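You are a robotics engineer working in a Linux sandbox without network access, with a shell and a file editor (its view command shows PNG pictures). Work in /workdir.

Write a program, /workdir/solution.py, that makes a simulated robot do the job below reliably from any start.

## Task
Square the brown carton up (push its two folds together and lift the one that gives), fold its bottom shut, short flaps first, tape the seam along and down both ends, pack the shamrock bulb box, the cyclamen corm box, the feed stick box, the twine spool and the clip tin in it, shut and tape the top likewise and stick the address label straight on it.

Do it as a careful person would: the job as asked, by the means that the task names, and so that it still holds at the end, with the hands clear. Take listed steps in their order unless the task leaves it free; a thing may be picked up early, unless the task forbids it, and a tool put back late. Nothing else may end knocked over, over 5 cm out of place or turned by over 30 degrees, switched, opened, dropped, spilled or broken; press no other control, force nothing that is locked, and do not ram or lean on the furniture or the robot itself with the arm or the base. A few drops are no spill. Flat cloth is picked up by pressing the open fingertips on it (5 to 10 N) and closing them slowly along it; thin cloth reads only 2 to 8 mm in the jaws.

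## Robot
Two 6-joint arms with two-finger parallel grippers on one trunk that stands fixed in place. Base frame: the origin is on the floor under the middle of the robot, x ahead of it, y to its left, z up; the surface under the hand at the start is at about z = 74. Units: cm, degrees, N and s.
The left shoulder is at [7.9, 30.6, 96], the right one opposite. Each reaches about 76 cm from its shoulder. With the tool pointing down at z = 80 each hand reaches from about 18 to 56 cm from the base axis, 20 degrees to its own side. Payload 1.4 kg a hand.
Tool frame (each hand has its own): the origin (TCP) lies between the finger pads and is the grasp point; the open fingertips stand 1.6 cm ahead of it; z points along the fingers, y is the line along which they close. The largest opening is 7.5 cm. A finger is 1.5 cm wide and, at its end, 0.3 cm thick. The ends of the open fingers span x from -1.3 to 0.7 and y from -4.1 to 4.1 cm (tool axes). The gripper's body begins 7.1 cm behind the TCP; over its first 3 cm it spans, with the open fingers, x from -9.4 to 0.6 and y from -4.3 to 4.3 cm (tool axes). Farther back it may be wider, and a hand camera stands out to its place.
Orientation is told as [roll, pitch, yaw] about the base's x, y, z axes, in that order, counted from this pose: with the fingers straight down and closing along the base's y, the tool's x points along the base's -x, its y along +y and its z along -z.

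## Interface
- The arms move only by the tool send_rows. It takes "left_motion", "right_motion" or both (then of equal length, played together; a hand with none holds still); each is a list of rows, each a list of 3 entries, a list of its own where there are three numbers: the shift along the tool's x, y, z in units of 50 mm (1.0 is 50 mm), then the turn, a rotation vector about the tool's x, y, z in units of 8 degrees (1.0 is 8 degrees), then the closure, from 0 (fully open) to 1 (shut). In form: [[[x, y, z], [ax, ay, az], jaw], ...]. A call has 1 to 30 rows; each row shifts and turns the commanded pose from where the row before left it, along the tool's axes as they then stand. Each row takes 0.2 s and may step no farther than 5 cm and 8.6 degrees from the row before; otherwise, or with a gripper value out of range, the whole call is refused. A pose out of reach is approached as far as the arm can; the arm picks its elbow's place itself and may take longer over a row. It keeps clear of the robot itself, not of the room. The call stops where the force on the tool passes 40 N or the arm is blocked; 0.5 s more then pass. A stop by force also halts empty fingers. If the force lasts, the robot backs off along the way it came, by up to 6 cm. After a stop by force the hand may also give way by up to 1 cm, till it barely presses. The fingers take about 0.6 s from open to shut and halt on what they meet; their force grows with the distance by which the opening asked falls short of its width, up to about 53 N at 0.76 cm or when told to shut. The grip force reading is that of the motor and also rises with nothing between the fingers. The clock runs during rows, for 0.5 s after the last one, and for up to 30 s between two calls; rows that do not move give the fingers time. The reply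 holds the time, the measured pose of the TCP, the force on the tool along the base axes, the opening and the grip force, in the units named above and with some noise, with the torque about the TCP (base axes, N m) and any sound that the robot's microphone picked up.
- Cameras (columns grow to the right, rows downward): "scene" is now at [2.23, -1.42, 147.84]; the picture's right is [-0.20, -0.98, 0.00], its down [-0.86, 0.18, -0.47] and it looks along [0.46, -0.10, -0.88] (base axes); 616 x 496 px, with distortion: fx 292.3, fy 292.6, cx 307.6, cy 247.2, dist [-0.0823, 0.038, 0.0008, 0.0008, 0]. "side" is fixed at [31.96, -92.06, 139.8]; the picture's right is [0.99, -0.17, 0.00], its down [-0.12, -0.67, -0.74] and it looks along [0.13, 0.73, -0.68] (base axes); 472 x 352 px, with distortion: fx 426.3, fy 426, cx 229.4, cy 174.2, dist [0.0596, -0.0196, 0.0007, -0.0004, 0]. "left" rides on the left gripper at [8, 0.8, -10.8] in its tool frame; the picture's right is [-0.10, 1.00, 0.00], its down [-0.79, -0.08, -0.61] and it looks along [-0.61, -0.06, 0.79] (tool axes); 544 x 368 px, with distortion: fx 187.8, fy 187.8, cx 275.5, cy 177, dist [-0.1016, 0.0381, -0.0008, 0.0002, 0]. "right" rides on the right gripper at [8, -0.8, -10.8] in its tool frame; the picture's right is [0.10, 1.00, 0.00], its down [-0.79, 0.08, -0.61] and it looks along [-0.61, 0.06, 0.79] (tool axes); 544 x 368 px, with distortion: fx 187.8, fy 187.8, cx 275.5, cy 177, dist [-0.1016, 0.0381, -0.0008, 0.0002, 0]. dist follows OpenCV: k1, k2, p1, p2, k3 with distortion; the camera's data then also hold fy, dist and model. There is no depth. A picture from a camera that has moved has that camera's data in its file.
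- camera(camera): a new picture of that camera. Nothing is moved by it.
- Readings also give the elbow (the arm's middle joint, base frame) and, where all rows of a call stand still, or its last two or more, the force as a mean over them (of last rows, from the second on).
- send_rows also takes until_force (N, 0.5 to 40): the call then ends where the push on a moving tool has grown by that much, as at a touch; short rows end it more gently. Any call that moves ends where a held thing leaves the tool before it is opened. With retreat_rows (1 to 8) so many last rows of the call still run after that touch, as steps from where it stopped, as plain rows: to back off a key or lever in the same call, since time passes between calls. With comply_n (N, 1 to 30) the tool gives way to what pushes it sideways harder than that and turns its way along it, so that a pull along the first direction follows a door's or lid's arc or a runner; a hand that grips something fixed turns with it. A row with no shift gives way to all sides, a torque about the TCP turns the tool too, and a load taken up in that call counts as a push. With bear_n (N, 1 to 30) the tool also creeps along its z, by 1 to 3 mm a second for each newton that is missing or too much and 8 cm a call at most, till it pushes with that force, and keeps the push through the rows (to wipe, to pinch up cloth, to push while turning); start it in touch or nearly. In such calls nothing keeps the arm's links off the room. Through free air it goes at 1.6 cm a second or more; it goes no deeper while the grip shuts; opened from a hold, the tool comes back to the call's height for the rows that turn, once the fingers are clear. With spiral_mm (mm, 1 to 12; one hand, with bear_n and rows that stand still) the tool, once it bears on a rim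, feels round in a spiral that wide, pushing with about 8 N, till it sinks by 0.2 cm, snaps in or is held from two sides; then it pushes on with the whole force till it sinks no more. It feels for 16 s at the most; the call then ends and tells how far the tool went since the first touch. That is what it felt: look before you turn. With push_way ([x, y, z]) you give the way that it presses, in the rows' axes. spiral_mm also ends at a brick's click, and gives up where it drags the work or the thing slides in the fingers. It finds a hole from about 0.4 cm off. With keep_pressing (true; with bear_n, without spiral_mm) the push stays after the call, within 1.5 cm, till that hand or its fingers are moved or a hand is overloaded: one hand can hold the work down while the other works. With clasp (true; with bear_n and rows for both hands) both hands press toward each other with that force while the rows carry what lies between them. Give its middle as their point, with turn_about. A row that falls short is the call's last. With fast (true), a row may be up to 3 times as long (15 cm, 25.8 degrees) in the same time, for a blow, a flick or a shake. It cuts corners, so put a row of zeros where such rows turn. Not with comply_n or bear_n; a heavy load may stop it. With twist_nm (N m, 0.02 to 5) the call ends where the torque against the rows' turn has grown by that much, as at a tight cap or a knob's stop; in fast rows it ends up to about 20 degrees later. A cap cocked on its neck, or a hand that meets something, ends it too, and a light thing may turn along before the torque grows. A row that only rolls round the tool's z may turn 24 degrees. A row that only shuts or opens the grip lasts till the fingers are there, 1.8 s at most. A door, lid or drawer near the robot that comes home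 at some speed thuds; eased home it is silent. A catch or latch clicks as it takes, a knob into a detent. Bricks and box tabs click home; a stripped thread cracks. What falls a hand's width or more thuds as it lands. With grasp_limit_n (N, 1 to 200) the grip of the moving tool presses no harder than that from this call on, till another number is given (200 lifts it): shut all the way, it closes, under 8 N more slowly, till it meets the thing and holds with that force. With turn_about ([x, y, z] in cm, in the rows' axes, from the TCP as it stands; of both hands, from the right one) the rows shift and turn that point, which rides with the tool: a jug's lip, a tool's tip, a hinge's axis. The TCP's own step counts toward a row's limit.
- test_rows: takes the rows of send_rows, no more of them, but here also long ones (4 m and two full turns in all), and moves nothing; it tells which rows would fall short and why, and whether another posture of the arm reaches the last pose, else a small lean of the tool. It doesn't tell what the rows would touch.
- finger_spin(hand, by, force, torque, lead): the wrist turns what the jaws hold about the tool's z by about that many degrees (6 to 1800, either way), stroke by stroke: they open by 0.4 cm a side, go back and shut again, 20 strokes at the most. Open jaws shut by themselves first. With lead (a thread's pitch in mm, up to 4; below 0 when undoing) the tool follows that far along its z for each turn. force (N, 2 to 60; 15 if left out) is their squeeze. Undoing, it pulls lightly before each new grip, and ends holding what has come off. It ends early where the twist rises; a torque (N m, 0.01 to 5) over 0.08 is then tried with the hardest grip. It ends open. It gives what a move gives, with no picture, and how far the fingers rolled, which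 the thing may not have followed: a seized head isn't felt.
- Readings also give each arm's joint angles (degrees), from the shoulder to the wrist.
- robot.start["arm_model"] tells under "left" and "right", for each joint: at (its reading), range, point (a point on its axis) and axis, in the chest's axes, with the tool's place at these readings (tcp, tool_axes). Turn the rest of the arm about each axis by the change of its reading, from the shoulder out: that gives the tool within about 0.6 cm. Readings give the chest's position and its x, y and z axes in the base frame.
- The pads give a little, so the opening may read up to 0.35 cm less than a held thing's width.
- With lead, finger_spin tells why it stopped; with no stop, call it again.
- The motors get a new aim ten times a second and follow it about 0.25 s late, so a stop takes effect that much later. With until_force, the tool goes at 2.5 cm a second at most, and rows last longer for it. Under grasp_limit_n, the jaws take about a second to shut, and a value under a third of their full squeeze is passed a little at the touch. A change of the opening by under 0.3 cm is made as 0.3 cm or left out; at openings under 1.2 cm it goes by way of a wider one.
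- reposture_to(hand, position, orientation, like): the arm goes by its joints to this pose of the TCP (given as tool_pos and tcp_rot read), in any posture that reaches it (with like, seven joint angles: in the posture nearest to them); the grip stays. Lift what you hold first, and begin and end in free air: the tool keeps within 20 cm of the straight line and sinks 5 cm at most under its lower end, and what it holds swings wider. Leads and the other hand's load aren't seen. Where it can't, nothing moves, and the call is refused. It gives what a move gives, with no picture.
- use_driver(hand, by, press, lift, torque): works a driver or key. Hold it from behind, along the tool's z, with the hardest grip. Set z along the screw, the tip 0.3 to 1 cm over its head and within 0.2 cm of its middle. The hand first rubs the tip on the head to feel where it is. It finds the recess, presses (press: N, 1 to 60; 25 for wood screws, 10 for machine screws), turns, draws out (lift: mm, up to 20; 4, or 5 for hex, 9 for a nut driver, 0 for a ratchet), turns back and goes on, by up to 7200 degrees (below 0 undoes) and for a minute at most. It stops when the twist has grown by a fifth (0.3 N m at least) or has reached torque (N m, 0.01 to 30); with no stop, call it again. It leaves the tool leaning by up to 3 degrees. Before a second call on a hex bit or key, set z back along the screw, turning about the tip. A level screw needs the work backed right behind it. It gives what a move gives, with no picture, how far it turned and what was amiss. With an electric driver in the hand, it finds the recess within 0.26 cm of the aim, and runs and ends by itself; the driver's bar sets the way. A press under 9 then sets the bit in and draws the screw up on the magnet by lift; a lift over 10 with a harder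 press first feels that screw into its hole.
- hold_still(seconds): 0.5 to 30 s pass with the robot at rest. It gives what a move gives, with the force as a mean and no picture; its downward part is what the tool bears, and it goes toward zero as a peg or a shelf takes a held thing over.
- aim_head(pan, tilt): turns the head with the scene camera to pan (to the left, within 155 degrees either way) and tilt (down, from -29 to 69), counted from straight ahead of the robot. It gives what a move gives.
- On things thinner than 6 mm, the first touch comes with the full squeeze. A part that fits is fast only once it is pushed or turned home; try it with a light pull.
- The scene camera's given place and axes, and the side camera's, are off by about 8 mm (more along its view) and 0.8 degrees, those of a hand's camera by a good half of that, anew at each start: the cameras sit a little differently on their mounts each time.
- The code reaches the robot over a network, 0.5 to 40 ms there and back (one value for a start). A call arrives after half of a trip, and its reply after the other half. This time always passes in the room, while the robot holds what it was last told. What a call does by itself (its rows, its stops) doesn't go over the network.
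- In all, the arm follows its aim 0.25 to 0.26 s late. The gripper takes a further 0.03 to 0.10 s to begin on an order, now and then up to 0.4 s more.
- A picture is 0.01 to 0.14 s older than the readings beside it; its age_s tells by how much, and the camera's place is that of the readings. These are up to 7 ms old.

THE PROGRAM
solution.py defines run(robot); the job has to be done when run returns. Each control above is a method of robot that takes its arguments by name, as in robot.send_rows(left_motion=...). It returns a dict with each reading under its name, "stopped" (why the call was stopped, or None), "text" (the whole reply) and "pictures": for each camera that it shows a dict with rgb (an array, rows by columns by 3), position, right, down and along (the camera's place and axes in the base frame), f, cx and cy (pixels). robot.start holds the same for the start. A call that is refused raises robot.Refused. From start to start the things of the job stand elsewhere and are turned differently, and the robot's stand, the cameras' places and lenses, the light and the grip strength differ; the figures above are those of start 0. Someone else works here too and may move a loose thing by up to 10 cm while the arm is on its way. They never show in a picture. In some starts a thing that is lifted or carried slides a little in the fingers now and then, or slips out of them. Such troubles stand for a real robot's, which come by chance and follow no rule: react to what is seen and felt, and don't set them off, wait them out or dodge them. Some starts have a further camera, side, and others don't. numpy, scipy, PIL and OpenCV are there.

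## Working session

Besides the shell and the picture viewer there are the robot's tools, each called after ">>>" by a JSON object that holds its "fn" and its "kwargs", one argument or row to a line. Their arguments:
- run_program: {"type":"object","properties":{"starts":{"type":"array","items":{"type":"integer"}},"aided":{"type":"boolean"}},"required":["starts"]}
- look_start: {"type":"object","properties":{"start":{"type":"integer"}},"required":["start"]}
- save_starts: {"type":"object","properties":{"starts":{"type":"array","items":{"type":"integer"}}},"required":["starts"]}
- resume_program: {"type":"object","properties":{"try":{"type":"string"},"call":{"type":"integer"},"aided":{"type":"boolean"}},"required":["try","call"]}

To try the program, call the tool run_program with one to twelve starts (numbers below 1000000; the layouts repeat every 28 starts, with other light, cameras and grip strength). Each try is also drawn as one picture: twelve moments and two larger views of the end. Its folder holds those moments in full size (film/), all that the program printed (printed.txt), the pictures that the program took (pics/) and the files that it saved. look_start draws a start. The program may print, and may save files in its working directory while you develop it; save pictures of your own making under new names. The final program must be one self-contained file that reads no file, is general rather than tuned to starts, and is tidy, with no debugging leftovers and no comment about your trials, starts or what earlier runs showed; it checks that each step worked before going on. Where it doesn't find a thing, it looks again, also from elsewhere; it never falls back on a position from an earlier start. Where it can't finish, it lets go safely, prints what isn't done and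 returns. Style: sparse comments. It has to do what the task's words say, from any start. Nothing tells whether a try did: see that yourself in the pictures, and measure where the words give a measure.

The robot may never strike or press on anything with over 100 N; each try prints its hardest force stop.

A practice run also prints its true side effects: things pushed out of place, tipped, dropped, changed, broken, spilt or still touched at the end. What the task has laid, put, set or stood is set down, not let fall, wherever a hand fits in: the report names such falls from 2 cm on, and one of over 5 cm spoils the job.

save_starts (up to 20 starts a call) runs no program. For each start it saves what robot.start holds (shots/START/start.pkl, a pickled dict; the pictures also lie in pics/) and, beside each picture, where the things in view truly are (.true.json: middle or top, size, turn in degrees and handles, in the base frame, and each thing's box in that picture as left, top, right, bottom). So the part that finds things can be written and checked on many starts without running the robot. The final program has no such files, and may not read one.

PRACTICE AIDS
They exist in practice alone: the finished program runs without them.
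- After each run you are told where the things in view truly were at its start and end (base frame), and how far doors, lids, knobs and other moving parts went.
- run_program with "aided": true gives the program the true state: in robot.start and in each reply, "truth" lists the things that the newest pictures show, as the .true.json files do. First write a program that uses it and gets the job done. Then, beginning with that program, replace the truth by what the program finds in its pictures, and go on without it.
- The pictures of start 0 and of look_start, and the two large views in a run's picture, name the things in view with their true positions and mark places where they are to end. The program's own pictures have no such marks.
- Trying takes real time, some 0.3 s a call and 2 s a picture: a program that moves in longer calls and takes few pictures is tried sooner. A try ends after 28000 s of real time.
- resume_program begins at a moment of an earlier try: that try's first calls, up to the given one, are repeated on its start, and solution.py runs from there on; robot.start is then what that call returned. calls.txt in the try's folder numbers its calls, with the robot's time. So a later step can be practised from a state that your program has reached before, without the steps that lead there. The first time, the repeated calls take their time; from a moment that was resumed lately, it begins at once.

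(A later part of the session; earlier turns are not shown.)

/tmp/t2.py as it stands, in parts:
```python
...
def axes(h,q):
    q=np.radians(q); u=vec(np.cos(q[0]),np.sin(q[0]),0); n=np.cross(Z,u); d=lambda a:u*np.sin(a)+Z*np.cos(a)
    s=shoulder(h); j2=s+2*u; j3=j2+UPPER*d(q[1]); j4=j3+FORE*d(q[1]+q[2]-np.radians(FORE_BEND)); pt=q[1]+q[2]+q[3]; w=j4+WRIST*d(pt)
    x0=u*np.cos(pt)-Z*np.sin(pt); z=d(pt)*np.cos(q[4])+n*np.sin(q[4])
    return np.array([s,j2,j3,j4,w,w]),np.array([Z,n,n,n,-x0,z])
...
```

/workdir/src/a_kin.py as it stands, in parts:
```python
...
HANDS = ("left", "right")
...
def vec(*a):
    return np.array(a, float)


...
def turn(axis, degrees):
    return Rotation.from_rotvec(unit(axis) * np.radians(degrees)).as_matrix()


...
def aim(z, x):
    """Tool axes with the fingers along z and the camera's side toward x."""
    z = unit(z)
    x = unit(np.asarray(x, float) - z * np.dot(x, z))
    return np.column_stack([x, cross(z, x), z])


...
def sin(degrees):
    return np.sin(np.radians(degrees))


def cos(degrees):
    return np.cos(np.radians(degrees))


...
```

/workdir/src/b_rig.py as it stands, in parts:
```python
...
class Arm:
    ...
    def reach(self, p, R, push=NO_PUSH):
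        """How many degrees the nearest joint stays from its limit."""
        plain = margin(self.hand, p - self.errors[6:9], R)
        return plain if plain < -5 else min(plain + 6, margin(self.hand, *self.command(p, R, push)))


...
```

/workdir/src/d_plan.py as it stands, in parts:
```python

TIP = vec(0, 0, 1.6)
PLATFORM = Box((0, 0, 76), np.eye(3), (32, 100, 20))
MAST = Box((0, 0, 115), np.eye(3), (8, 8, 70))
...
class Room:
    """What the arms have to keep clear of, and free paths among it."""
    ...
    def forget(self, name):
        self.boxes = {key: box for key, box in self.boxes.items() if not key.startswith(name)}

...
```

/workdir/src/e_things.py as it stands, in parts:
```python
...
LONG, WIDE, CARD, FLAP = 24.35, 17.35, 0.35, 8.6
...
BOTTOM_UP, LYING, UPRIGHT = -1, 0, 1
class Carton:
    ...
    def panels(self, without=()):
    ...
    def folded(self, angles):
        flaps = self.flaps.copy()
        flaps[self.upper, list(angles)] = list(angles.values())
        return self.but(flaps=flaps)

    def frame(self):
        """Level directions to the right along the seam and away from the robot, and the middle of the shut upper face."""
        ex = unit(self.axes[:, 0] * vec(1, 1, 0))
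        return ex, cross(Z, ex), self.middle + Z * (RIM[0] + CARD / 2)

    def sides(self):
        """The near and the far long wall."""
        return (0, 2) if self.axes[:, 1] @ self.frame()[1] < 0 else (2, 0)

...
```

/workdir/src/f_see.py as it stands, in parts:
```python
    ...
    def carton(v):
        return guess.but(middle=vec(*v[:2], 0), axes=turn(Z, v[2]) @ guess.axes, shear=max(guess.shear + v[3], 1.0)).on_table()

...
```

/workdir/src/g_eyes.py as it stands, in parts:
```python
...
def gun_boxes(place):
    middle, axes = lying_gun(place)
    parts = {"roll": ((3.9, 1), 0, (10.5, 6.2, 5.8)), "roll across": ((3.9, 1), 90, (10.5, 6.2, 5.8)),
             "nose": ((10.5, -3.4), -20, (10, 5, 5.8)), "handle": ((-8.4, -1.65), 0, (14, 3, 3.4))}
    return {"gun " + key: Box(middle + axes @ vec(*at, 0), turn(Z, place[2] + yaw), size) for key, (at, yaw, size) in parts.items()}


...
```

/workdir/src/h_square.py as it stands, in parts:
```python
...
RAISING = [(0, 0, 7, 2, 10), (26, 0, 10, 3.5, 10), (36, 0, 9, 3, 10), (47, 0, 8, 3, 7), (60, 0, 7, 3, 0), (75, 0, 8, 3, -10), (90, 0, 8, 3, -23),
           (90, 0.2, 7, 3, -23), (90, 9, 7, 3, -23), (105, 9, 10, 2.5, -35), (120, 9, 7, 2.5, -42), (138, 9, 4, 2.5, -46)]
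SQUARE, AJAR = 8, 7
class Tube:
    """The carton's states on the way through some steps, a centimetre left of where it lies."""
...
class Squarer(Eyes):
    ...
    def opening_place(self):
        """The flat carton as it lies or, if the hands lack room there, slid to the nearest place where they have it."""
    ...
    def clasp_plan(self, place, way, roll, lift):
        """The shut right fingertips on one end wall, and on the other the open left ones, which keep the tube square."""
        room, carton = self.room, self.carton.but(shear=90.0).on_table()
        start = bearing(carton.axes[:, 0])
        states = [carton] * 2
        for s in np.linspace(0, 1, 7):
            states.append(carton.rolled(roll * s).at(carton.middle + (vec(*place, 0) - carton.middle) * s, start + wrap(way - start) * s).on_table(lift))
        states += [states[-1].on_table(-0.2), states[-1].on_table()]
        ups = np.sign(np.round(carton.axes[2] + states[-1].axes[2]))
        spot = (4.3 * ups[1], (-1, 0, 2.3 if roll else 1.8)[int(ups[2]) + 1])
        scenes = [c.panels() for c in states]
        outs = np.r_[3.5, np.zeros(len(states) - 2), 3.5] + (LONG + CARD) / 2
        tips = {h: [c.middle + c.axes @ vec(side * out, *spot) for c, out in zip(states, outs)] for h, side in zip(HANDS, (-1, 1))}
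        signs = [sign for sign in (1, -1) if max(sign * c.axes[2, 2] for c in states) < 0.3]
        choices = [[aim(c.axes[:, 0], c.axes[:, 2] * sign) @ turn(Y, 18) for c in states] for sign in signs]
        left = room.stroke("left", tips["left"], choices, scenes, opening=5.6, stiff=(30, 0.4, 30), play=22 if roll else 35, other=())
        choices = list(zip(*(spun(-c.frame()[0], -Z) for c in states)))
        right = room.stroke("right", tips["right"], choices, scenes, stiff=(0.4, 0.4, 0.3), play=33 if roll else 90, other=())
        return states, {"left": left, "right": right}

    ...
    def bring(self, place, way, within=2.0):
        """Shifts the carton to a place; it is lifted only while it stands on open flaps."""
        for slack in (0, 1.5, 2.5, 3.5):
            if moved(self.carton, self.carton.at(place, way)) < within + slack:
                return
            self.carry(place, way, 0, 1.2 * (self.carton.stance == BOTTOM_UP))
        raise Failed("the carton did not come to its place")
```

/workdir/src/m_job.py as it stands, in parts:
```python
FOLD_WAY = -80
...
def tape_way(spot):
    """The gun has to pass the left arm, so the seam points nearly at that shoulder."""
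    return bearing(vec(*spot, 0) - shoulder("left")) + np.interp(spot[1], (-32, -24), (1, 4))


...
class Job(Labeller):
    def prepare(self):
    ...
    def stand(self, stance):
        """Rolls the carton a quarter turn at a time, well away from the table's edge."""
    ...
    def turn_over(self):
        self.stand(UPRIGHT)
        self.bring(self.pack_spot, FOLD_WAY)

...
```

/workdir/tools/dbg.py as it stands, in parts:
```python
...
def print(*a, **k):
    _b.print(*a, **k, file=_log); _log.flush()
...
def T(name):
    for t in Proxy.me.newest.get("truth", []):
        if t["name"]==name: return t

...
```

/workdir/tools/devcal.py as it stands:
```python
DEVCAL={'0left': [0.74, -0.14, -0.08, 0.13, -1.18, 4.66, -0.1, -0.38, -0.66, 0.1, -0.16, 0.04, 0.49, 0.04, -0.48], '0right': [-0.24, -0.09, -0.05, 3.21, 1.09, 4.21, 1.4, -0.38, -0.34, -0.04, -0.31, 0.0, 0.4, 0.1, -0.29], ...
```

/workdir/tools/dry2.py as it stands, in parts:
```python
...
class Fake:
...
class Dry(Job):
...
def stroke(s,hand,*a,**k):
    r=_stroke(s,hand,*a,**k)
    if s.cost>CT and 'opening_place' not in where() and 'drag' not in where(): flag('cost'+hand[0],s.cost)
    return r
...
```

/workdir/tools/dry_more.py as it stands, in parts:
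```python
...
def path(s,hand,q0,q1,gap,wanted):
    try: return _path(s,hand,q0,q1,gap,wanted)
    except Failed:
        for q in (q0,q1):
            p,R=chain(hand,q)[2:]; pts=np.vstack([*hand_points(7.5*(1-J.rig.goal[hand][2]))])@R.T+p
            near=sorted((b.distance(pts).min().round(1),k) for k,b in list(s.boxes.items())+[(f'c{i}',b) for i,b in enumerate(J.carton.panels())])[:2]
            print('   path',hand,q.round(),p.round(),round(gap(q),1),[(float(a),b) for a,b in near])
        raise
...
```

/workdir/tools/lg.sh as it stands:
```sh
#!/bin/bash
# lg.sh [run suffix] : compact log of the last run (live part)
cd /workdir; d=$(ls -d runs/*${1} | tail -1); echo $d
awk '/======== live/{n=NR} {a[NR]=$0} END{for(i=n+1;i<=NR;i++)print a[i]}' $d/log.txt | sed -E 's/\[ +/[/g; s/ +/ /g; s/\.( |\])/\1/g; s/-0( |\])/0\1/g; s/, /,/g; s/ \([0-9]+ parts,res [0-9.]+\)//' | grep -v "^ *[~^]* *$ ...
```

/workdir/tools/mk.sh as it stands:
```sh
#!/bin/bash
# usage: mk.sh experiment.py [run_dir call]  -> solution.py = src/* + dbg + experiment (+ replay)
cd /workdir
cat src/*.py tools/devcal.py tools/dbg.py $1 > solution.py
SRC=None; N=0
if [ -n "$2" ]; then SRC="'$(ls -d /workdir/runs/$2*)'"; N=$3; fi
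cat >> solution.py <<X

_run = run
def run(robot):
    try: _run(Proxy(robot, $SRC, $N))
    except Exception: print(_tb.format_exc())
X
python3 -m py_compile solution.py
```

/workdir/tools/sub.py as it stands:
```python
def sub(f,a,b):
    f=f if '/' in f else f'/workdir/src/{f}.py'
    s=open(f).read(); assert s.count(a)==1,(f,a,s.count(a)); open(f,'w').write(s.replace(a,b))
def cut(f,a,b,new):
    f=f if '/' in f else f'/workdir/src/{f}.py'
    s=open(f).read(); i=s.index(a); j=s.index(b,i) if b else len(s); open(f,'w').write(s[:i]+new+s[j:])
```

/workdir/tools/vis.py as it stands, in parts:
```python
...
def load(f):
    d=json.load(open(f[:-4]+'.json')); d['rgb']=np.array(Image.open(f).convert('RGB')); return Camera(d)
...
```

```bash
cd /workdir && cp -r src old/src11 && python3 - <<'E'
import sys; sys.path.insert(0,'tools')
from sub import *
cut('h_square','        spot = (4.3 * ups[1]','        return states, {"left"','''        spot = (3.2 * ups[1], (-1, 0, 2.3 if roll else 1.8)[int(ups[2]) + 1])
        scenes = [c.panels() for c in states]
        outs = np.r_[3.5, np.zeros(len(states) - 2), 3.5] + (LONG + CARD) / 2
        tips = {h: [c.middle + c.axes @ vec(side * out, *spot) for c, out in zip(states, outs)] for h, side in zip(HANDS, (-1, 1))}
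        signs = [sign for sign in (1, -1) if max(sign * c.axes[2, 2] for c in states) < 0.3]
        choices = [[aim(c.axes[:, 0], c.axes[:, 2] * sign) for c in states] for sign in signs]
        left = room.stroke("left", tips["left"], choices, scenes, opening=5.6, stiff=(30, 0.8, 30), play=10 if roll else 30, other=())
        choices = [[aim(-ex, Z * cos(a) - ey * sin(a)) @ turn(Y, -27) for ex, ey, _ in (c.frame() for c in states)] for a in (0, 25, 50, 75)]
        right = room.stroke("right", tips["right"], choices, scenes, point=FRONT, stiff=(2, 0.8, 1), play=10 if roll else 30, other=())
''')
sub('d_plan','TIP = vec(0, 0, 1.6)\n','TIP, FRONT = vec(0, 0, 1.6), vec(0.7, 0, 1.6)\n')
E
cat > tools/clasp.py <<'E'
import sys
src=open('/workdir/tools/dry2.py').read().split("upto=int(")[0]
exec(src)
_cp=Squarer.clasp_plan
def cp(s,place,way,roll,lift):
    costs=[]; st=Room.stroke
    def spy(r,*a,**k): x=st(r,*a,**k); costs.append(r.cost); return x
    Room.stroke=spy; states,poses=_cp(s,place,way,roll,lift); Room.stroke=st
    t=f"  st{s.carton.stance} roll{roll} {s.carton.middle[:2].round()}->{np.round(place)} w{way:.0f}"
    for (h,sg),c in zip((('left',1),('right',-1)),costs):
        n=np.array([R.T@c_.axes[:,0]*sg for (p,R),c_ in zip(poses[h],states)])[1:-1]; n=np.degrees(np.arcsin(n[:,:2]))
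        m=min(s.rig.arms[h].reach(p,R) for p,R in poses[h])
        t+=f" | {h[0]} c{c:.1f} nx{n[:,0].min():.0f}..{n[:,0].max():.0f} ny{n[:,1].min():.0f}..{n[:,1].max():.0f} m{m:.0f}"
    print(t+f" zr{poses['right'][4][1][:,2].round(2)}"); return states,poses
Squarer.clasp_plan=cp
for N in eval(sys.argv[1]):
    fake=Fake(pickle.load(open(f'/workdir/shots/{N}/start.pkl','rb'))); J=Dry(fake); FL={}; NOTE=[]; STEP=0
    J.prepare(); J.room.forget('item'); J.items={}
    fl=J.opening_place(); J.carton=Tube(fl,RAISING).states[SQUARE]; print(N,J.roll_spot,J.spot,J.pack_spot,J.parking)
    J.stand(BOTTOM_UP); J.bring(J.spot,FOLD_WAY); J.carton=J.carton.folded({1:90,3:90,J.carton.sides()[0]:33})
    J.room.boxes.update(gun_boxes(J.parking)); J.bring(J.spot,tape_way(J.spot),1.5); J.carton=J.carton.folded({0:90,2:90}); J.turn_over()
    J.carton=J.carton.folded({1:90,3:90,J.carton.sides()[0]:33}); J.bring(J.spot,tape_way(J.spot),1.5)
    if FL: print('    ','; '.join(f"{k[1]} {k[2]} {v:.{1 if v<5 else 0}f}" for k,v in FL.items()),flush=True)
E
export OMP_NUM_THREADS=1; (python3 tools/clasp.py "[4,13]" > /tmp/a.txt 2>&1 & python3 tools/clasp.py "[0,20]" >/tmp/b.txt 2>&1; wait); cat /tmp/a.txt /tmp/b.txt
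```

```text
4 [ 47. -17.] [ 43.5 -17. ] [ 41. -17.] [  51.51  -60.59 -100.  ]
  st0 roll0 [ 50. -14.]->[ 47. -17.] w-92 | l c3.1 nx3..4 ny1..1 m12 | r c0.0 nx27..34 ny0..0 m20 zr[ 0.22  0.87 -0.44]
  st0 roll-90 [ 47. -17.]->[ 47. -17.] w-92 | l c3.1 nx-12..5 ny-1..1 m12 | r c0.0 nx28..30 ny-1..0 m15 zr[ 0.24  0.87 -0.43]
  st-1 roll0 [ 47. -17.]->[ 44. -17.] w-80 | l c0.0 nx-6..-1 ny-0..0 m15 | r c0.0 nx28..32 ny-1..0 m15 zr[ 0.35  0.89 -0.31]
  st-1 roll0 [ 44. -17.]->[ 44. -17.] w-47 | l c0.1 nx-8..-2 ny-0..0 m15 | r c0.9 nx30..58 ny-2..7 m14 zr[ 0.27  0.92 -0.29]
  st-1 roll0 [ 44. -17.]->[ 47. -17.] w-92 | l c0.1 nx-8..-1 ny-0..-0 m15 | r c1.0 nx19..58 ny-1..11 m14 zr[ 0.26  0.92 -0.3 ]
  st-1 roll90 [ 47. -17.]->[ 47. -17.] w-92 | l c3.1 nx-12..5 ny-1..1 m12 | r c0.0 nx28..28 ny0..0 m16 zr[ 0.39  0.87 -0.31]
  st0 roll90 [ 47. -17.]->[ 43. -17.] w-92 | l c2.8 nx-16..3 ny-1..-0 m15 | r c0.0 nx27..34 ny-0..4 m16 zr[ 0.4   0.87 -0.31]
  st1 roll0 [ 43. -17.]->[ 41. -17.] w-80 | l c0.3 nx-21..-20 ny-0..0 m26 | r c0.1 nx37..38 ny-1..0 m23 zr[ 0.22  0.81 -0.55]
  st1 roll0 [ 41. -17.]->[ 44. -17.] w-47 | l c0.3 nx-20..-16 ny-0..0 m15 | r c0.6 nx34..57 ny-3..5 m12 zr[ 0.2   0.89 -0.4 ]
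13 [ 47. -27.] [ 41. -17.] [ 41. -25.] [  46.13  -70.55 -112.  ]
  st0 roll0 [ 45. -36.]->[ 47. -27.] w-99 | l c0.0 nx0..0 ny0..0 m18 | r c0.1 nx28..38 ny-0..-0 m15 zr[ 0.56  0.75 -0.36]
  st0 roll-90 [ 47. -27.]->[ 47. -27.] w-99 | l c2.0 nx-17..0 ny-1..0 m17 | r c0.0 nx28..30 ny-0..-0 m15 zr[ 0.51  0.8  -0.31]
  st-1 roll0 [ 47. -27.]->[ 41. -17.] w-80 | l c1.3 nx-4..7 ny-1..0 m15 | r c0.0 nx29..32 ny-1..-0 m15 zr[ 0.44  0.84 -0.32]
  st-1 roll0 [ 41. -17.]->[ 41. -17.] w-49 | l c0.1 nx-9..-3 ny-0..0 m15 | r c0.5 nx32..57 ny-4..-0 m14 zr[ 0.21  0.89 -0.4 ]
  st-1 roll0 [ 41. -17.]->[ 47. -27.] w-99 | l c1.2 nx-9..0 ny-1..0 m15 | r c0.5 nx28..57 ny-2..3 m14 zr[ 0.26  0.84 -0.47]
  st-1 roll90 [ 47. -27.]->[ 47. -27.] w-99 | l c2.2 nx-12..-1 ny-1..0 m16 | r c0.0 nx28..30 ny-0..-0 m15 zr[ 0.51  0.8  -0.31]
  st0 roll90 [ 47. -27.]->[ 43. -25.] w-97 | l c10.2 nx-16..10 ny-2..0 m21 | r c0.0 nx28..34 ny-0..4 m15 zr[ 0.49  0.82 -0.3 ]
  st1 roll0 [ 43. -25.]->[ 41. -25.] w-80 | l c0.3 nx-21..-20 ny-0..0 m28 | r c0.1 nx36..41 ny-3..1 m15 zr[ 0.28  0.79 -0.55]
  st1 roll0 [ 41. -25.]->[ 41. -17.] w-49 | l c0.3 nx-20..-17 ny-0..0 m15 | r c0.4 nx40..53 ny-3..2 m15 zr[ 0.24  0.87 -0.43]
     flag/where costl 65; flag/where costr 21; flag/where hitl feeder l 1.1; flag/where hitl feeder 1.0
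0 [ 47. -25.] [ 43.5 -17. ] [ 41. -17.] [  46.13  -68.55 -112.  ]
  st0 roll0 [ 42. -35.]->[ 47. -25.] w-97 | l c0.0 nx-2..6 ny0..0 m15 | r c0.1 nx28..46 ny-0..1 m15 zr[ 0.51  0.76 -0.41]
  st0 roll-90 [ 47. -25.]->[ 47. -25.] w-97 | l c0.2 nx0..1 ny0..0 m15 | r c0.0 nx28..29 ny-0..-0 m15 zr[ 0.47  0.83 -0.3 ]
  st-1 roll0 [ 47. -25.]->[ 44. -17.] w-80 | l c0.0 nx-3..-0 ny-0..0 m15 | r c0.0 nx29..32 ny-1..-0 m15 zr[ 0.42  0.85 -0.32]
  st-1 roll0 [ 44. -17.]->[ 44. -17.] w-47 | l c0.1 nx-8..-2 ny-0..0 m15 | r c0.9 nx30..58 ny-2..7 m14 zr[ 0.27  0.92 -0.29]
  st-1 roll0 [ 44. -17.]->[ 47. -25.] w-97 | l c0.1 nx-8..-1 ny-0..-0 m15 | r c0.9 nx24..58 ny-1..10 m14 zr[ 0.32  0.9  -0.3 ]
  st-1 roll90 [ 47. -25.]->[ 47. -25.] w-97 | l c0.2 nx-4..-0 ny-0..0 m14 | r c0.0 nx27..29 ny-0..-0 m15 zr[ 0.48  0.83 -0.3 ]
  st0 roll90 [ 47. -25.]->[ 43. -17.] w-92 | l c8.5 nx-16..12 ny-2..0 m17 | r c0.0 nx28..34 ny-0..4 m15 zr[ 0.45  0.84 -0.3 ]
  st1 roll0 [ 43. -17.]->[ 41. -17.] w-80 | l c0.3 nx-21..-20 ny-0..0 m26 | r c0.1 nx37..38 ny-1..0 m16 zr[ 0.22  0.81 -0.55]
  st1 roll0 [ 41. -17.]->[ 44. -17.] w-47 | l c0.3 nx-20..-16 ny-0..0 m15 | r c0.6 nx34..57 ny-3..5 m12 zr[ 0.2   0.89 -0.4 ]
     flag/where hitl feeder l 1.0
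20 [ 44. -28.] [ 41. -28.] [ 41. -28.] [  44.13  -70.55 -112.  ]
  st0 roll0 [ 44. -40.]->[ 44. -28.] w-100 | l c0.2 nx-8..0 ny-0..0 m13 | r c0.2 nx29..51 ny-0..1 m15 zr[ 0.57  0.69 -0.44]
  st0 roll-90 [ 44. -28.]->[ 44. -28.] w-100 | l c1.4 nx-17..-0 ny-0..0 m13 | r c0.0 nx29..31 ny-0..-0 m15 zr[ 0.54  0.78 -0.33]
  st-1 roll0 [ 44. -28.]->[ 41. -28.] w-80 | l c0.1 nx-16..-1 ny-0..0 m15 | r c0.2 nx30..46 ny-2..-0 m15 zr[ 0.49  0.79 -0.36]
  st-1 roll0 [ 41. -28.]->[ 41. -28.] w-56 | l c0.0 nx-3..-1 ny-0..0 m15 | r c3.1 nx46..61 ny-11..-0 m12 zr[ 0.41  0.77 -0.49]
  st-1 roll0 [ 41. -28.]->[ 44. -28.] w-100 | l c0.1 nx-17..-0 ny-0..0 m15 | r c3.0 nx27..64 ny-2..8 m13 zr[ 0.51  0.81 -0.29]
  st-1 roll90 [ 44. -28.]->[ 44. -28.] w-100 | l c1.3 nx-17..-2 ny-0..0 m13 | r c0.0 nx28..31 ny-0..-0 m15 zr[ 0.54  0.77 -0.33]
  st0 roll90 [ 44. -28.]->[ 43. -28.] w-100 | l c10.7 nx-16..11 ny-2..-0 m22 | r c0.0 nx28..34 ny-0..4 m15 zr[ 0.52  0.79 -0.31]
  st1 roll0 [ 43. -28.]->[ 41. -28.] w-80 | l c0.9 nx-28..-20 ny-0..0 m30 | r c0.2 nx36..45 ny-4..1 m15 zr[ 0.31  0.78 -0.55]
  st1 roll0 [ 41. -28.]->[ 41. -28.] w-56 | l c0.4 nx-21..-20 ny-0..0 m31 | r c1.6 nx42..59 ny-10..11 m13 zr[ 0.4   0.77 -0.5 ]
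     flag/where costr 35; flag/where hitl feeder 1.0; flag/where hitl feeder l 1.1
```

```bash
cd /workdir && tools/mk.sh exp/job.py 085 89 && echo ok
```

```text
ok
```

>>> {"fn": "resume_program", "kwargs": {
  "try": "085_start4",
  "call": 89,
  "aided": true
}}

```text
start 4: the program ran to its end; ended at 294 s after 30 calls; force stops 0; side effects: none; picture: runs/091_start4/film.png
truly, at the start (base frame, cm): brown carton middle [49.5, -6.5, 74.2], turned -90.0 degrees; shamrock bulb box middle [50.2, 33.1, 76.0], turned 86.0 degrees; brown carton inside top [45.0, -6.5, 82.8], turned -90.0 degrees; cyclamen corm box middle [58.4, 27.0, 76.0], turned 121.0 degrees; feed stick box middle [41.2, 25.3, 75.2], turned 130.0 degrees; twine spool middle [69.4, 27.5, 75.9], turned 145.0 degrees; clip tin middle [39.6, 13.8, 75.5], turned -174.0 degrees; address label middle [59.0, 14.0, 81.5], turned -90.0 degrees; brown carton front bottom flap middle [40.1, -6.5, 74.2], turned to 0.0 degrees (shut 90.0, open 0.0); brown carton left bottom flap middle [40.5, -3.0, 74.9], turned to 0.0 degrees (shut 90.0, open 0.0); brown carton back bottom flap middle [40.1, -23.5, 75.2], turned to 0.0 degrees (shut 90.0, open 0.0); brown carton left wall middle [49.5, -3.0, 74.9], turned to 2.0 degrees (shut 90.0, open 0.0); brown carton right bottom flap middle [40.5, -27.0, 74.5], turned to -0.0 degrees (shut 90.0, open 0.0); brown carton back wall middle [49.5, -23.5, 75.2], turned to 178.0 degrees (shut 90.0, open 0.0); spider plantlet middle [49.9, 73.3, 79.8], turned 90.0 degrees; brown carton right wall middle [49.5, -27.0, 74.5], turned to 2.0 degrees (shut 90.0, open 0.0)
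truly, at the end (base frame, cm): brown carton middle [43.3, -17.8, 87.6], turned -59.0 degrees; shamrock bulb box middle [50.2, 33.1, 76.0], turned 86.0 degrees; brown carton inside top [50.7, -13.3, 92.1], turned -59.0 degrees; cyclamen corm box middle [58.4, 27.0, 76.0], turned 121.0 degrees; feed stick box middle [41.2, 25.3, 75.2], turned 130.0 degrees; twine spool middle [69.4, 27.5, 75.9], turned 145.0 degrees; clip tin middle [33.6, 18.4, 75.5], turned 6.0 degrees; address label middle [59.0, 14.0, 81.5], turned -90.0 degrees; red tape gun middle [50.4, -49.1, 76.9], turned 10.0 degrees; brown carton front bottom flap middle [43.3, -17.8, 97.0], turned to 0.3 degrees (shut 90.0, open 0.0); brown carton right bottom flap middle [58.1, -27.8, 96.6], turned to 0.4 degrees (shut 90.0, open 0.0); spider plantlet middle [49.9, 73.3, 79.8], turned 90.0 degrees; brown carton right wall middle [58.1, -27.8, 87.6], turned to 61.3 degrees (shut 90.0, open 0.0)
truly, parts that move: brown carton front bottom flap turns from 90 (shut) to 0 (open) degrees: 0 at the start, 0 to 0.3 on the way, 0.3 at the end; brown carton left bottom flap turns from 90 (shut) to 0 (open) degrees: 0 at the start, 0 to 1.5 on the way, 1.5 at the end; brown carton back bottom flap turns from 90 (shut) to 0 (open) degrees: 0 at the start, 0 to 0 on the way, -0 at the end; brown carton left wall turns from 90 (shut) to 0 (open) degrees: 2 at the start, 2 to 89.7 on the way, 61.3 at the end; brown carton right bottom flap turns from 90 (shut) to 0 (open) degrees: -0 at the start, -0 to 0.4 on the way, 0.4 at the end; brown carton back wall turns from 90 (shut) to 0 (open) degrees: 178 at the start, 90.3 to 178 on the way, 118.7 at the end; brown carton right wall turns from 90 (shut) to 0 (open)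 degrees: 2 at the start, 2 to 89.7 on the way, 61.3 at the end; brown carton right top flap turns from 90 (shut) to 0 (open) degrees: -0 at the start, -0 to -0 on the way, -0 at the end
```

```bash
cd /workdir && W=170 tools/lg.sh | grep -v " go<" | tail -42; python3 tools/rollfit.py 091 "range(106,119)"
```

```text
runs/091_start4
=== STEP 2 folding the bottom at call 89 clock 228 cpu 0
#93 SEE carry<bring carton [49.2 -13.8 82.9] way -87.8 shear 89 fits 0.75/0.06
 carton [49.1 -13.5 82.9] moved[-0.1 0.2 0 ] turned[0 0 0] shear 88 flaps [[0,0,0,0],[0,0,0,1]]
#94 246s carry<bring | l p[48.6 0.3 86.4] e[0 0.1 0.4] a0 F[-4 2 3] o5.63 | r p[49.9 -28.1 85.9] e[0.2 -0.3 -0.3] a0 F[3 -2 0] o0.0
#95 247s carry<bring | l p[48.5 0.2 86.5] e[-0.1 0 0.4] a1 F[0 5 1] o5.63 | r p[49.8 -27.8 86.1] e[0.1 0 -0.1] a0 F[-4 -1 1] o0.0
#96 248s carry<bring | l p[47.8 -0.7 86.5] e[-0.1 0.2 0.4] a2 F[2 6 1] o5.6 | r p[48.7 -28.8 85.9] e[0.2 0.2 -0.3] a0 F[0 -4 -1] o0.0
#97 249s carry<bring | l p[47.1 -1.8 86.5] e[-0.1 0.2 0.5] a1 F[3 7 0] o5.6 | r p[47.5 -29.8 85.8] e[0.3 0.2 -0.3] a1 F[-2 -3 2] o0.0
#98 251s carry<bring | l p[46.7 -2.9 86.5] e[-0.1 0.2 0.4] a1 F[-2 8 2] o5.6 | r p[46.3 -30.9 85.9] e[0.3 0.2 -0.2] a1 F[2 -6 -1] o0.0
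#99 251s carry<bring | l p[46.7 -2.9 86.5] e[-0.1 0.1 0.6] a1 F[-2 8 2] o5.6 | r p[46.2 -31 85.8] e[0.2 0.1 -0.2] a1 F[1 -8 -1] o0.0
#100 253s carry<bring | l p[46.8 -2.8 86.4] e[0 0.3 0.5] a1 F[-2 1 1] o5.63 | r p[46.1 -31.2 85.8] e[0.1 -0.1 -0.1] a0 F[-4 2 1] o0.0
#101 254s carry<bring | l p[46.9 0.4 85.6] e[-0.1 0 -0.4] a0 F[0 -1 0] o5.63 | r p[46.1 -34.6 86.3] e[0.3 0 0.2] a0 F[-3 3 0] o0.0
#102 SEE carry<bring carton [46.9 -17.2 82.9] way -89.2 shear 90 fits 0.78/0.03
 carton [46.9 -16.8 82.9] moved[0 0.4 0 ] turned[0 0 0] shear 88 flaps [[0,0,0,0],[0,0,0,1]]
#106 SEE carry<stand carton [46.9 -17.2 82.9] way -89.2 shear 90 fits 0.77/0.03
 carton [46.9 -16.8 82.9] moved[0 0.4 0 ] turned[0 0 0] shear 88 flaps [[0,0,0,0],[0,0,0,1]]
#107 268s carry<stand | l p[45.7 -3 86.4] e[-0.2 0.2 0.3] a1 F[0 0 1] o5.63 | r p[46.1 -31.5 85.9] e[0 -0.2 -0.3] a0 F[-1 0 0] o0.0
#108 269s carry<stand | l p[45.7 -3.3 86.5] e[-0.2 0 0.4] a1 F[0 8 0] o5.6 | r p[46.1 -31.3 86 ] e[0 0.1 -0.2] a0 F[-1 -6 0] o0.0
#109 272s carry<stand | l p[46.6 -3.4 93 ] e[-0.8 -0.2 -0.9] a2 F[-1 7 -2] o5.6 | r p[47.4 -31.3 93.5] e[0 0 -0.4] a0 F[0 -8 -2] o0.0
#110 274s carry<stand | l p[47.3 -5 95.3] e[-1.8 -1.8 0.5] a4 F[-2 1 0] o5.63 | r p[48.3 -29.5 95.4] e[-0.3 1.7 0.4] a3 F[-2 0 0] o0.0
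#111 276s carry<stand | l p[48.6 -5.3 91.9] e[-1.5 -2.1 1.1] a4 F[-2 2 1] o5.63 | r p[49.1 -29.2 92.7] e[0 2 1.9] a4 F[-4 3 1] o0.0
The carton has slipped from the hands.
#112 278s carry<stand | l p[50.1 -3.2 91.2] e[-0.1 0 0.5] a1 F[0 -1 1] o5.63 | r p[49.3 -31.3 91 ] e[0.1 -0.1 0.2] a0 F[3 -2 -1] o0.0
#113 279s carry<stand | l p[50.3 0.3 90.8] e[0 0 -0.1] a0 F[0 0 -1] o5.63 | r p[49.2 -34.7 91.3] e[0.2 0 0.2] a0 F[-3 3 1] o0.0
Traceback (most recent call last):
 File "solution.py",line 2155,in run
 try: _run(Proxy(robot,'/workdir/runs/085_start4',89))
 File "solution.py",line 2150,in run
 step()
 File "solution.py",line 1874,in fold_bottom
 self.stand(BOTTOM_UP)
 File "solution.py",line 1870,in stand
 self.carry(spot,roll_way(spot),roll,2)
 File "solution.py",line 1329,in carry
 self.see_carton(*(c.at(states[last].middle,bearing(states[last].axes[:,0])) for c in ends),free=HANDS)
 File "solution.py",line 2108,in _w
 r=old(self,*a,**k); after(self,r,*a,**k); return r
 File "solution.py",line 1103,in see_carton
 raise Failed("the carton does not stand as it should")
<run_path>.Failed: the carton does not stand as it shouldTraceback (most recent call last):
  File "/workdir/tools/rollfit.py", line 26, in <module>
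    p,A=arms[h].true_pose(np.array(r[h+'_tool_pos']),rpy(*r[h+'_tcp_rot']))
                                   ~^^^^^^^^^^^^^^^
KeyError: 'left_tool_pos'
```

```bash
cd /workdir && python3 tools/rollfit.py 091 "range(107,114)"; ls runs/091_start4/film runs/091_start4/pics | head -40
```

```text
107 mid[46.9 -16.8 82.9] roll -0 way -89 tilt -0 sh88 n10 | l tip[-12.2 -3.5 -1.2] z[0.99 0.03 -0.11] x[0.1 -0.  1. ] | r tip[13.3 -2.4 -0.6] z[-0.87 0.45 0.21] x[-0.5 -0.8 -0.4]
108 mid[46.9 -16.8 82.9] roll 0 way -90 tilt -0 sh88 n10 | l tip[-11.9 -3.6 -1.3] z[0.99 0.03 -0.12] x[0.1 -0.  1. ] | r tip[13. -2.5 -0.6] z[-0.87 0.45 0.21] x[-0.5 -0.8 -0.4]
109 mid[46.9 -16.8 89. ] roll -33 way -85 tilt -0 sh86 n9 | l tip[-11.8 -3.7 -1.4] z[1.  0.06 0. ] x[0. -0. 1.] | r tip[13.1 -3.1 -2.3] z[-0.84 0.22 0.5 ] x[-0.5 -0.5 -0.7]
110 mid[50.5 -17.  87.7] roll -90 way -61 tilt -0 sh57 n9 | l tip[-10.7 -2.3 -7.5] z[0.85 0.53 0.02] x[0.3 -0.5 0.9] | r tip[8.8 7. -7.1] z[-0.66 -0.6  0.45] x[-0.6 0.1 -0.8]
111 mid[51.6 -17.3 87.6] roll -90 way -58 tilt -0 sh54 n9 | l tip[-10.5 -2.9 -4.2] z[0.8 0.59 0.03] x[-0. -0. 1.] | r tip[7.7 7.3 -4.5] z[-0.65 -0.65 0.38] x[-0.6 0.1 -0.8]
112 mid[51.9 -17.4 87.6] roll -90 way -59 tilt -0 sh61 n9 | l tip[-11.8 -4.8 -3.5] z[0.84 0.54 0.03] x[-0. -0. 1.] | r tip[9.6 8.3 -2.7] z[-0.63 -0.65 0.43] x[-0.6 0.1 -0.8]
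113 mid[51.9 -17.4 87.6] roll -90 way -59 tilt -0 sh61 n9 | l tip[-14.6 -6.8 -3.1] z[0.84 0.53 0.04] x[-0. -0. 1.] | r tip[12.5 10.2 -3. ] z[-0.62 -0.65 0.43] x[-0.6 0.1 -0.8]
runs/091_start4/film:
00_228s.png
01_228s.png
02_244s.png
03_244s.png
04_254s.png
05_266s.png
06_266s.png
07_279s.png
08_279s.png
09_294s.png
10_294s.png
11_294s.png

runs/091_start4/pics:
119_scene.json
119_scene.png
124_scene.json
124_scene.png
133_scene.json
133_scene.png
137_scene.json
137_scene.png
145_scene.json
145_scene.png
146_scene.json
146_scene.png
151_scene.json
151_scene.png
```

```bash
cd /workdir && ls runs/088_start4 | head -20; sed -n '/^UPTO/,$p' exp/x1.py | tail -30; grep "^@" runs/088_start4/log.txt | cut -c1-150; grep -h "^@" runs/089_start4/log.txt runs/090_start4/log.txt | cut -c1-150
```

```text
calls.txt
film
film.png
log.txt
pics
printed.txt
rec.pkl
solution.py
state0.pkl
state47.pkl
    def tip(h): return rig.pose(h)[0]+rig.pose(h)[1]@TIP
    for tag,RL,RR,hover in (('OT',O,T_,0),('OB',O,B,0),('WB',W,B,0),('OH',O,B,.5),('WH',W,B,.5),('WH3',W,B,.3)):
        flat=self.see_carton(); ex,ey=flat.axes[:,0],flat.axes[:,2]; line=flat.wall(0)[0]*vec(1,1,0)+Z*TABLE-ey*3
        pl=line-ex*13.6+Z*.1-RL@TIP; pr=line+ex*28.5+Z*.1-RR@TIP
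        g=[self.room.gap(h,p,R,0,skip=('table',),other=()) for h,p,R in(('left',pl,RL),('right',pr+ex*2.5,RR))]; m=rig.arms['left'].reach(pl,RL),rig.arms['right'].reach(pr,RR)
        print('CONF',tag,'gap',np.round(g,1),'reach',np.round(m))
        if min(g)<.3 or min(m)<2: continue
        self.go('left',pl+Z*4,RL,1,1.5); self.go('right',pr+ex*2.5+Z*4,RR,1,1.5)
        self.must({'left':[(pl+Z,)],'right':[(pr+ex*2.5+Z,)]},step=1.5)
        self.must({'left':[(pl,RL,1,(-Z*3,TIP))],'right':[(pr+ex*2.5,RR,1,(-Z*2,TIP))]},step=.3)
        z0=tip('right')[2]; pr=pr+Z*(z0-TABLE-.1+max(hover,.15))
        for k in range(3):
            self.must({'right':[(pr+ex*2.5,RR,1,NO_PUSH),()]},step=.3)
            pr=pr+Z*.8*(z0+max(hover,.15)-tip('right')[2])
        self.must({'right':[(pr,RR,1,(-ex*3,TIP))]},step=.3)
        print('CONF   z0',z0.round(2),'tip',tip('right').round(2),'past',((pr-rig.pose('right')[0])@ex).round(1))
        if (pr-rig.pose('right')[0])@ex<1.2:
          self.must({'left':[(pl,RL,1,(ex*F-Z*4,TIP)) for F in (2,4,6)],'right':[(pr,RR,1,(-ex*F,TIP)) for F in (5,7,8)]},step=.5)
          self.must({'right':[(pr+Z*1.0,RR,1,(-ex*8+Z*1,TIP)),()]},step=.3)
          for F in (10,14,19,24):
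            self.must({'left':[(pl,RL,1,(ex*(F-k-1)-Z*5,TIP)) for k in (2,0,0)],'right':[(pr+Z*1.0,RR,1,(-ex*(F-k)+Z*1,TIP)) for k in (2,0,0)]},step=.6)
            s=_state(rig); print('CONF    F',F,s[0],[t['pivot'][2] for t in Proxy.me.newest['truth'] if t['name'].endswith('back wall')],'tips z',[tip(h)[2].round(2) for h in HANDS],'F',[rig.force(h).round(0).tolist() for h in HANDS])
            if s[0] and s[0][0]>4 or abs(rig.force('right')[1])<F-7: break
          self.must({'left':[(pl,RL,1,(ex*1-Z*3,TIP))],'right':[(pr,RR,1,(-ex*3,TIP))]},step=1)
        self.must({'left':[(pl-ex*.5+Z*4,RL,1,NO_PUSH)],'right':[(pr+ex*2.5+Z*4,RR,1,NO_PUSH)]},step=1)
        flat=self.see_carton(); q=flat.wall(0)[0]+flat.axes[:,0]*10+Z*1-T_@TIP; d=(states[0].middle-flat.middle-ex*1.5)*vec(1,1,0)
        self.go('right',q+Z*3,T_,1,1.5)
        self.must({'right':[(q,T_,1,(-Z*5,TIP)),(q+d,T_,1,(unit(d)*2-Z*5,TIP)),(q+d+Z*3,T_,1,NO_PUSH)]},step=.6)
    raise Failed('end')
Squarer.open_tube=_open
@ jaw1 th0 ph0 n[0. 0. 1.] m33 Fz11: back 0.9/1.4 F3 fwd 0.3/1.0 F5 side 0.7/1.1 F8 side 0.2/0.7 F9
@ jaw1 th10 ph180 n[-0.17  0.    0.98] m28 Fz11: back 1.3/1.7 F4 fwd 0.3/1.0 F4 side 0.4/0.7 F4 side 0.0/0.5 F5
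@ jaw1 th20 ph180 n[-0.34  0.    0.94] m33 Fz8: back 1.3/1.5 F4 fwd 0.5/1.1 F4 side 0.5/0.8 F2 side 0.3/0.7 F8
@ jaw1 th30 ph180 n[-0.5   0.    0.87] m29 Fz10: back 1.3/1.6 F4 fwd 0.2/0.8 F6 side 0.5/0.8 F5 side 0.2/0.6 F4
@ jaw1 th40 ph180 n[-0.64  0.    0.77] m34 Fz11: back 1.7/1.9 F4 fwd 1.7/2.1 F1 side 1.7/1.9 F3 side 0.9/1.2 F3
@ jaw1 th50 ph180 n[-0.77  0.    0.64] m39 Fz20: back 0.6/1.0 F7 fwd 0.0/0.6 F3 side 0.0/0.6 F2 side 0.0/0.9 F8
@ jaw1 th10 ph135 n[-0.12  0.12  0.98] m23 Fz8: back 0.9/1.4 F5 fwd 0.3/1.0 F6 side 0.4/0.8 F3 side 0.1/0.7 F4
@ jaw1 th20 ph135 n[-0.24  0.24  0.94] m28 Fz10: back 1.2/1.4 F5 fwd 0.3/0.9 F7 side 0.5/0.7 F5 side 0.1/0.5 F2
@ jaw1 th30 ph135 n[-0.35  0.35  0.87] m39 Fz11: back 1.1/1.5 F4 fwd 0.5/1.0 F4 side 0.9/1.1 F5 side 0.1/0.5 F4
@ jaw1 th40 ph135 n[-0.45  0.45  0.77] m35 Fz10: back 1.3/1.7 F4 fwd 0.5/1.0 F5 side 0.9/1.1 F5 side 0.1/0.4 F7
@ jaw1 th50 ph135 n[-0.54  0.54  0.64] m28 Fz15: back 1.3/1.8 F5 fwd 0.0/0.8 F3 side 1.8/2.0 F6 side 0.0/1.2 F7
@ jaw1 th10 ph90 n[-0.    0.17  0.98] m39 Fz10: back 0.8/1.3 F4 fwd 0.1/0.7 F6 side 0.2/0.7 F7 side 0.0/0.7 F4
@ jaw1 th20 ph90 n[-0.    0.34  0.94] m56 Fz10: back 1.0/1.3 F3 fwd 0.4/1.0 F5 side 0.4/0.9 F6 side 0.0/0.6 F5
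@ jaw1 th30 ph90 n[-0.    0.5   0.87] m66 Fz8: back 1.0/1.3 F7 fwd 0.3/0.8 F5 side 0.3/0.7 F3 side 0.0/0.6 F2
@ jaw1 th40 ph90 n[-0.    0.64  0.77] m58 Fz11: back 1.4/1.7 F4 fwd 0.8/1.2 F4 side 0.3/0.8 F6 side 0.0/0.7 F1
@ jaw1 th50 ph90 n[-0.    0.77  0.64] m50 Fz11: back 0.1/2.0 F2 fwd 0.0/2.1 F1 side 0.0/2.8 F3 side 0.1/3.0 F3
@ jaw1 th10 ph45 n[0.12 0.12 0.98] m45 Fz8: back 0.8/1.2 F4 fwd 0.0/0.5 F5 side 0.6/0.9 F4 side 0.0/0.7 F4
@ jaw1 th20 ph45 n[0.24 0.24 0.94] m66 Fz11: back 1.1/1.5 F1 fwd 0.1/0.6 F5 side 0.4/0.7 F4 side 0.0/0.7 F3
@ jaw1 th30 ph45 n[0.35 0.35 0.87] m64 Fz8: back 1.4/1.8 F4 fwd 0.8/1.2 F5 side 0.6/0.9 F4 side 0.0/0.7 F5
@ jaw1 th40 ph45 n[0.45 0.45 0.77] m50 Fz10: back 1.3/1.5 F5 fwd 1.0/1.5 F5 side 0.1/0.8 F6 side 0.0/0.7 F4
@ jaw1 th50 ph45 n[0.54 0.54 0.64] m40 Fz10: back 0.0/2.0 F3 fwd 0.0/2.3 F2 side 0.0/2.5 F2 side 0.0/3.5 F2
@ jaw1 th10 ph0 n[0.17 0.   0.98] m43 Fz8: back 1.0/1.4 F4 fwd 0.2/0.8 F5 side 1.3/1.7 F5 side 0.1/0.8 F6
@ jaw1 th20 ph0 n[0.34 0.   0.94] m56 Fz10: back 1.0/1.4 F5 fwd 0.2/0.9 F5 side 0.9/1.2 F5 side 0.0/0.7 F5
@ jaw1 th30 ph0 n[0.5  0.   0.87] m63 Fz10: back 0.9/1.3 F4 fwd 0.2/0.8 F4 side 0.5/1.0 F4 side 0.0/0.7 F6
@ jaw1 th40 ph0 n[0.64 0.   0.77] m54 Fz9: back 1.1/1.5 F4 fwd 0.3/0.9 F4 side 0.7/1.0 F5 side 0.1/0.7 F4
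@ jaw1 th50 ph0 n[0.77 0.   0.64] m44 Fz11: back 0.0/2.4 F1 fwd 0.0/2.9 F0 side 0.0/3.8 F2 side 0.0/6.0 F-2
@ jaw0.25 th0 ph0 n[0. 0. 1.] m40 Fz8: back 0.9/1.2 F4 fwd 0.2/0.9 F5 side 1.4/1.7 F8 side 1.1/1.7 F4
@ jaw0.25 th10 ph180 n[-0.17  0.    0.98] m27 Fz9: back 0.8/1.2 F4 fwd 0.1/0.6 F6 side 1.4/1.8 F4 side 0.7/1.4 F4
@ jaw0.25 th20 ph180 n[-0.34  0.    0.94] m32 Fz10: back 1.1/1.5 F4 fwd 0.5/1.1 F5 side 1.5/1.8 F4 side 0.6/1.1 F5
@ jaw0.25 th30 ph180 n[-0.5   0.    0.87] m38 Fz9: back 1.1/1.5 F4 fwd 0.4/1.1 F4 side 1.5/1.7 F7 side 0.8/1.1 F5
@ jaw0.25 th40 ph180 n[-0.64  0.    0.77] m35 Fz10: back 1.0/1.3 F6 fwd 0.3/0.9 F5 side 0.9/1.3 F7 side 0.9/1.1 F1
@ jaw0.25 th10 ph0 n[0.17 0.   0.98] m37 Fz10: back 1.4/1.8 F3 fwd 0.8/1.5 F3 side 1.7/2.0 F3 side 1.1/2.0 F3
@ jaw0.25 th20 ph0 n[0.34 0.   0.94] m32 Fz10: back 1.4/1.7 F2 fwd 0.4/1.2 F4 side 2.0/2.1 F7 side 1.1/1.6 F6
@ jaw0.25 th30 ph0 n[0.5  0.   0.87] m26 Fz10: back 1.4/1.7 F4 fwd 0.8/1.4 F2 side 1.7/2.0 F3 side 1.2/1.7 F3
@ jaw0.25 th40 ph0 n[0.64 0.   0.77] m40 Fz10: back 1.3/1.5 F4 fwd 0.7/1.4 F3 side 1.3/1.7 F4 side 0.8/1.5 F4
@ F8.5 b4.3 n[[0.01, 0.0, 1.0], [-0.33, 0.33, 0.89]] up[0.1 2.6] Fy[8, -7] sway[0.  3.2] push[-0.2 -2.1] Fz[8, 1]
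@ F8.5 b4.3 n[[0.11, 0.02, 0.99], [-0.45, 0.28, 0.85]] up[0.1 2.8] Fy[8, -9] sway[0.1 3.1] push[-0.2 -2.2] Fz[5, 0]
@ F15 b4.3 n[[0.06, 0.0, 1.0], [-0.21, 0.34, 0.91]] up[0.1 2.7] Fy[14, -12] sway[-0.2  4.3] push[-3.1  2.5] Fz[0, 5]
@ F8.5 b-2.4 h-2 j1 n[[-0.1, 0.08, 0.99], [0.23, 0.6, 0.77]] m23 push[-0.2 -1.6] Fy[9, -6] Fz[4, 2]
@ F8.5 b-4.3 h0 j1 n[[-0.11, 0.04, 0.99], [0.22, 0.6, 0.77]] m25 push[-0.1 -1.4] Fy[9, -8] Fz[6, 2]
@ F8.5 b-2.4 h-2 j1 n[[-0.1, 0.07, 0.99], [-0.33, 0.31, 0.89]] m21 push[-0.6 -1.1] Fy[3, -3] Fz[3, -1]
@ F4 b-2.4 h-2 j1 n[[-0.1, 0.08, 0.99], [-0.33, 0.31, 0.89]] m21 push[-0.2 -1.5] Fy[4, -4] Fz[4, 0]
@ F8.5 b-2.4 h2 j1 n[[-0.11, 0.05, 0.99], [-0.32, 0.31, 0.89]] m21 push[-0.2 -1.5] Fy[9, -8] Fz[4, 0]
@ F8.5 b0 h0 j1 n[[-0.04, 0.1, 0.99], [-0.28, 0.28, 0.92]] m19 push[-0.2 -1.1] Fy[3, -2] Fz[4, 2]
@ F8.5 b-2.4 h-2 j1 n[[-0.04, 0.12, 0.99], [0.32, 0.25, 0.91]] m-4 push[-0.5 -1.4] Fy[1, -1] Fz[1, -1]
@ F8.5 b-2.4 h-2 j1 n[[-0.08, 0.14, 0.99], [0.53, 0.13, 0.84]] m4 push[-0.1 -0.2] Fy[10, -8] Fz[2, 4]
@ F8.5 b-2.4 h-2 j1 n[[-0.07, 0.13, 0.99], [-0.59, 0.1, 0.8]] m-2 push[-0.1 -1.4] Fy[10, -9] Fz[6, 1]
@ F8.5 b-2.4 h0 j0.5 n[[-0.09, 0.12, 0.99], [0.54, 0.11, 0.83]] m5 push[-0.1 -0.3] Fy[11, -8] Fz[6, 3]
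@ F8.5 b-2.4 h0 j0.5 n[[-0.09, 0.12, 0.99], [-0.58, 0.1, 0.81]] m-6 push[-0.1 -1.6] Fy[9, -8] Fz[4, 1]
@ F8.5 b-2.4 h-2 j0.85 n[[-0.05, 0.12, 0.99], [-0.3, 0.28, 0.91]] m21 push[-0.8 -1.6] Fy[1, -1] Fz[1, 0]
@ F14 b-2.4 h0 j0.5 n[[-0.08, 0.1, 0.99], [-0.54, 0.05, 0.84]] m7 push[-0.  -1.5] Fy[15, -14] Fz[4, 2]
@ F14 b-2.4 h-2 j1 n[[-0.07, 0.12, 0.99], [0.22, 0.6, 0.77]] m26 push[-0.1 -1. ] Fy[13, -12] Fz[5, 2]
```

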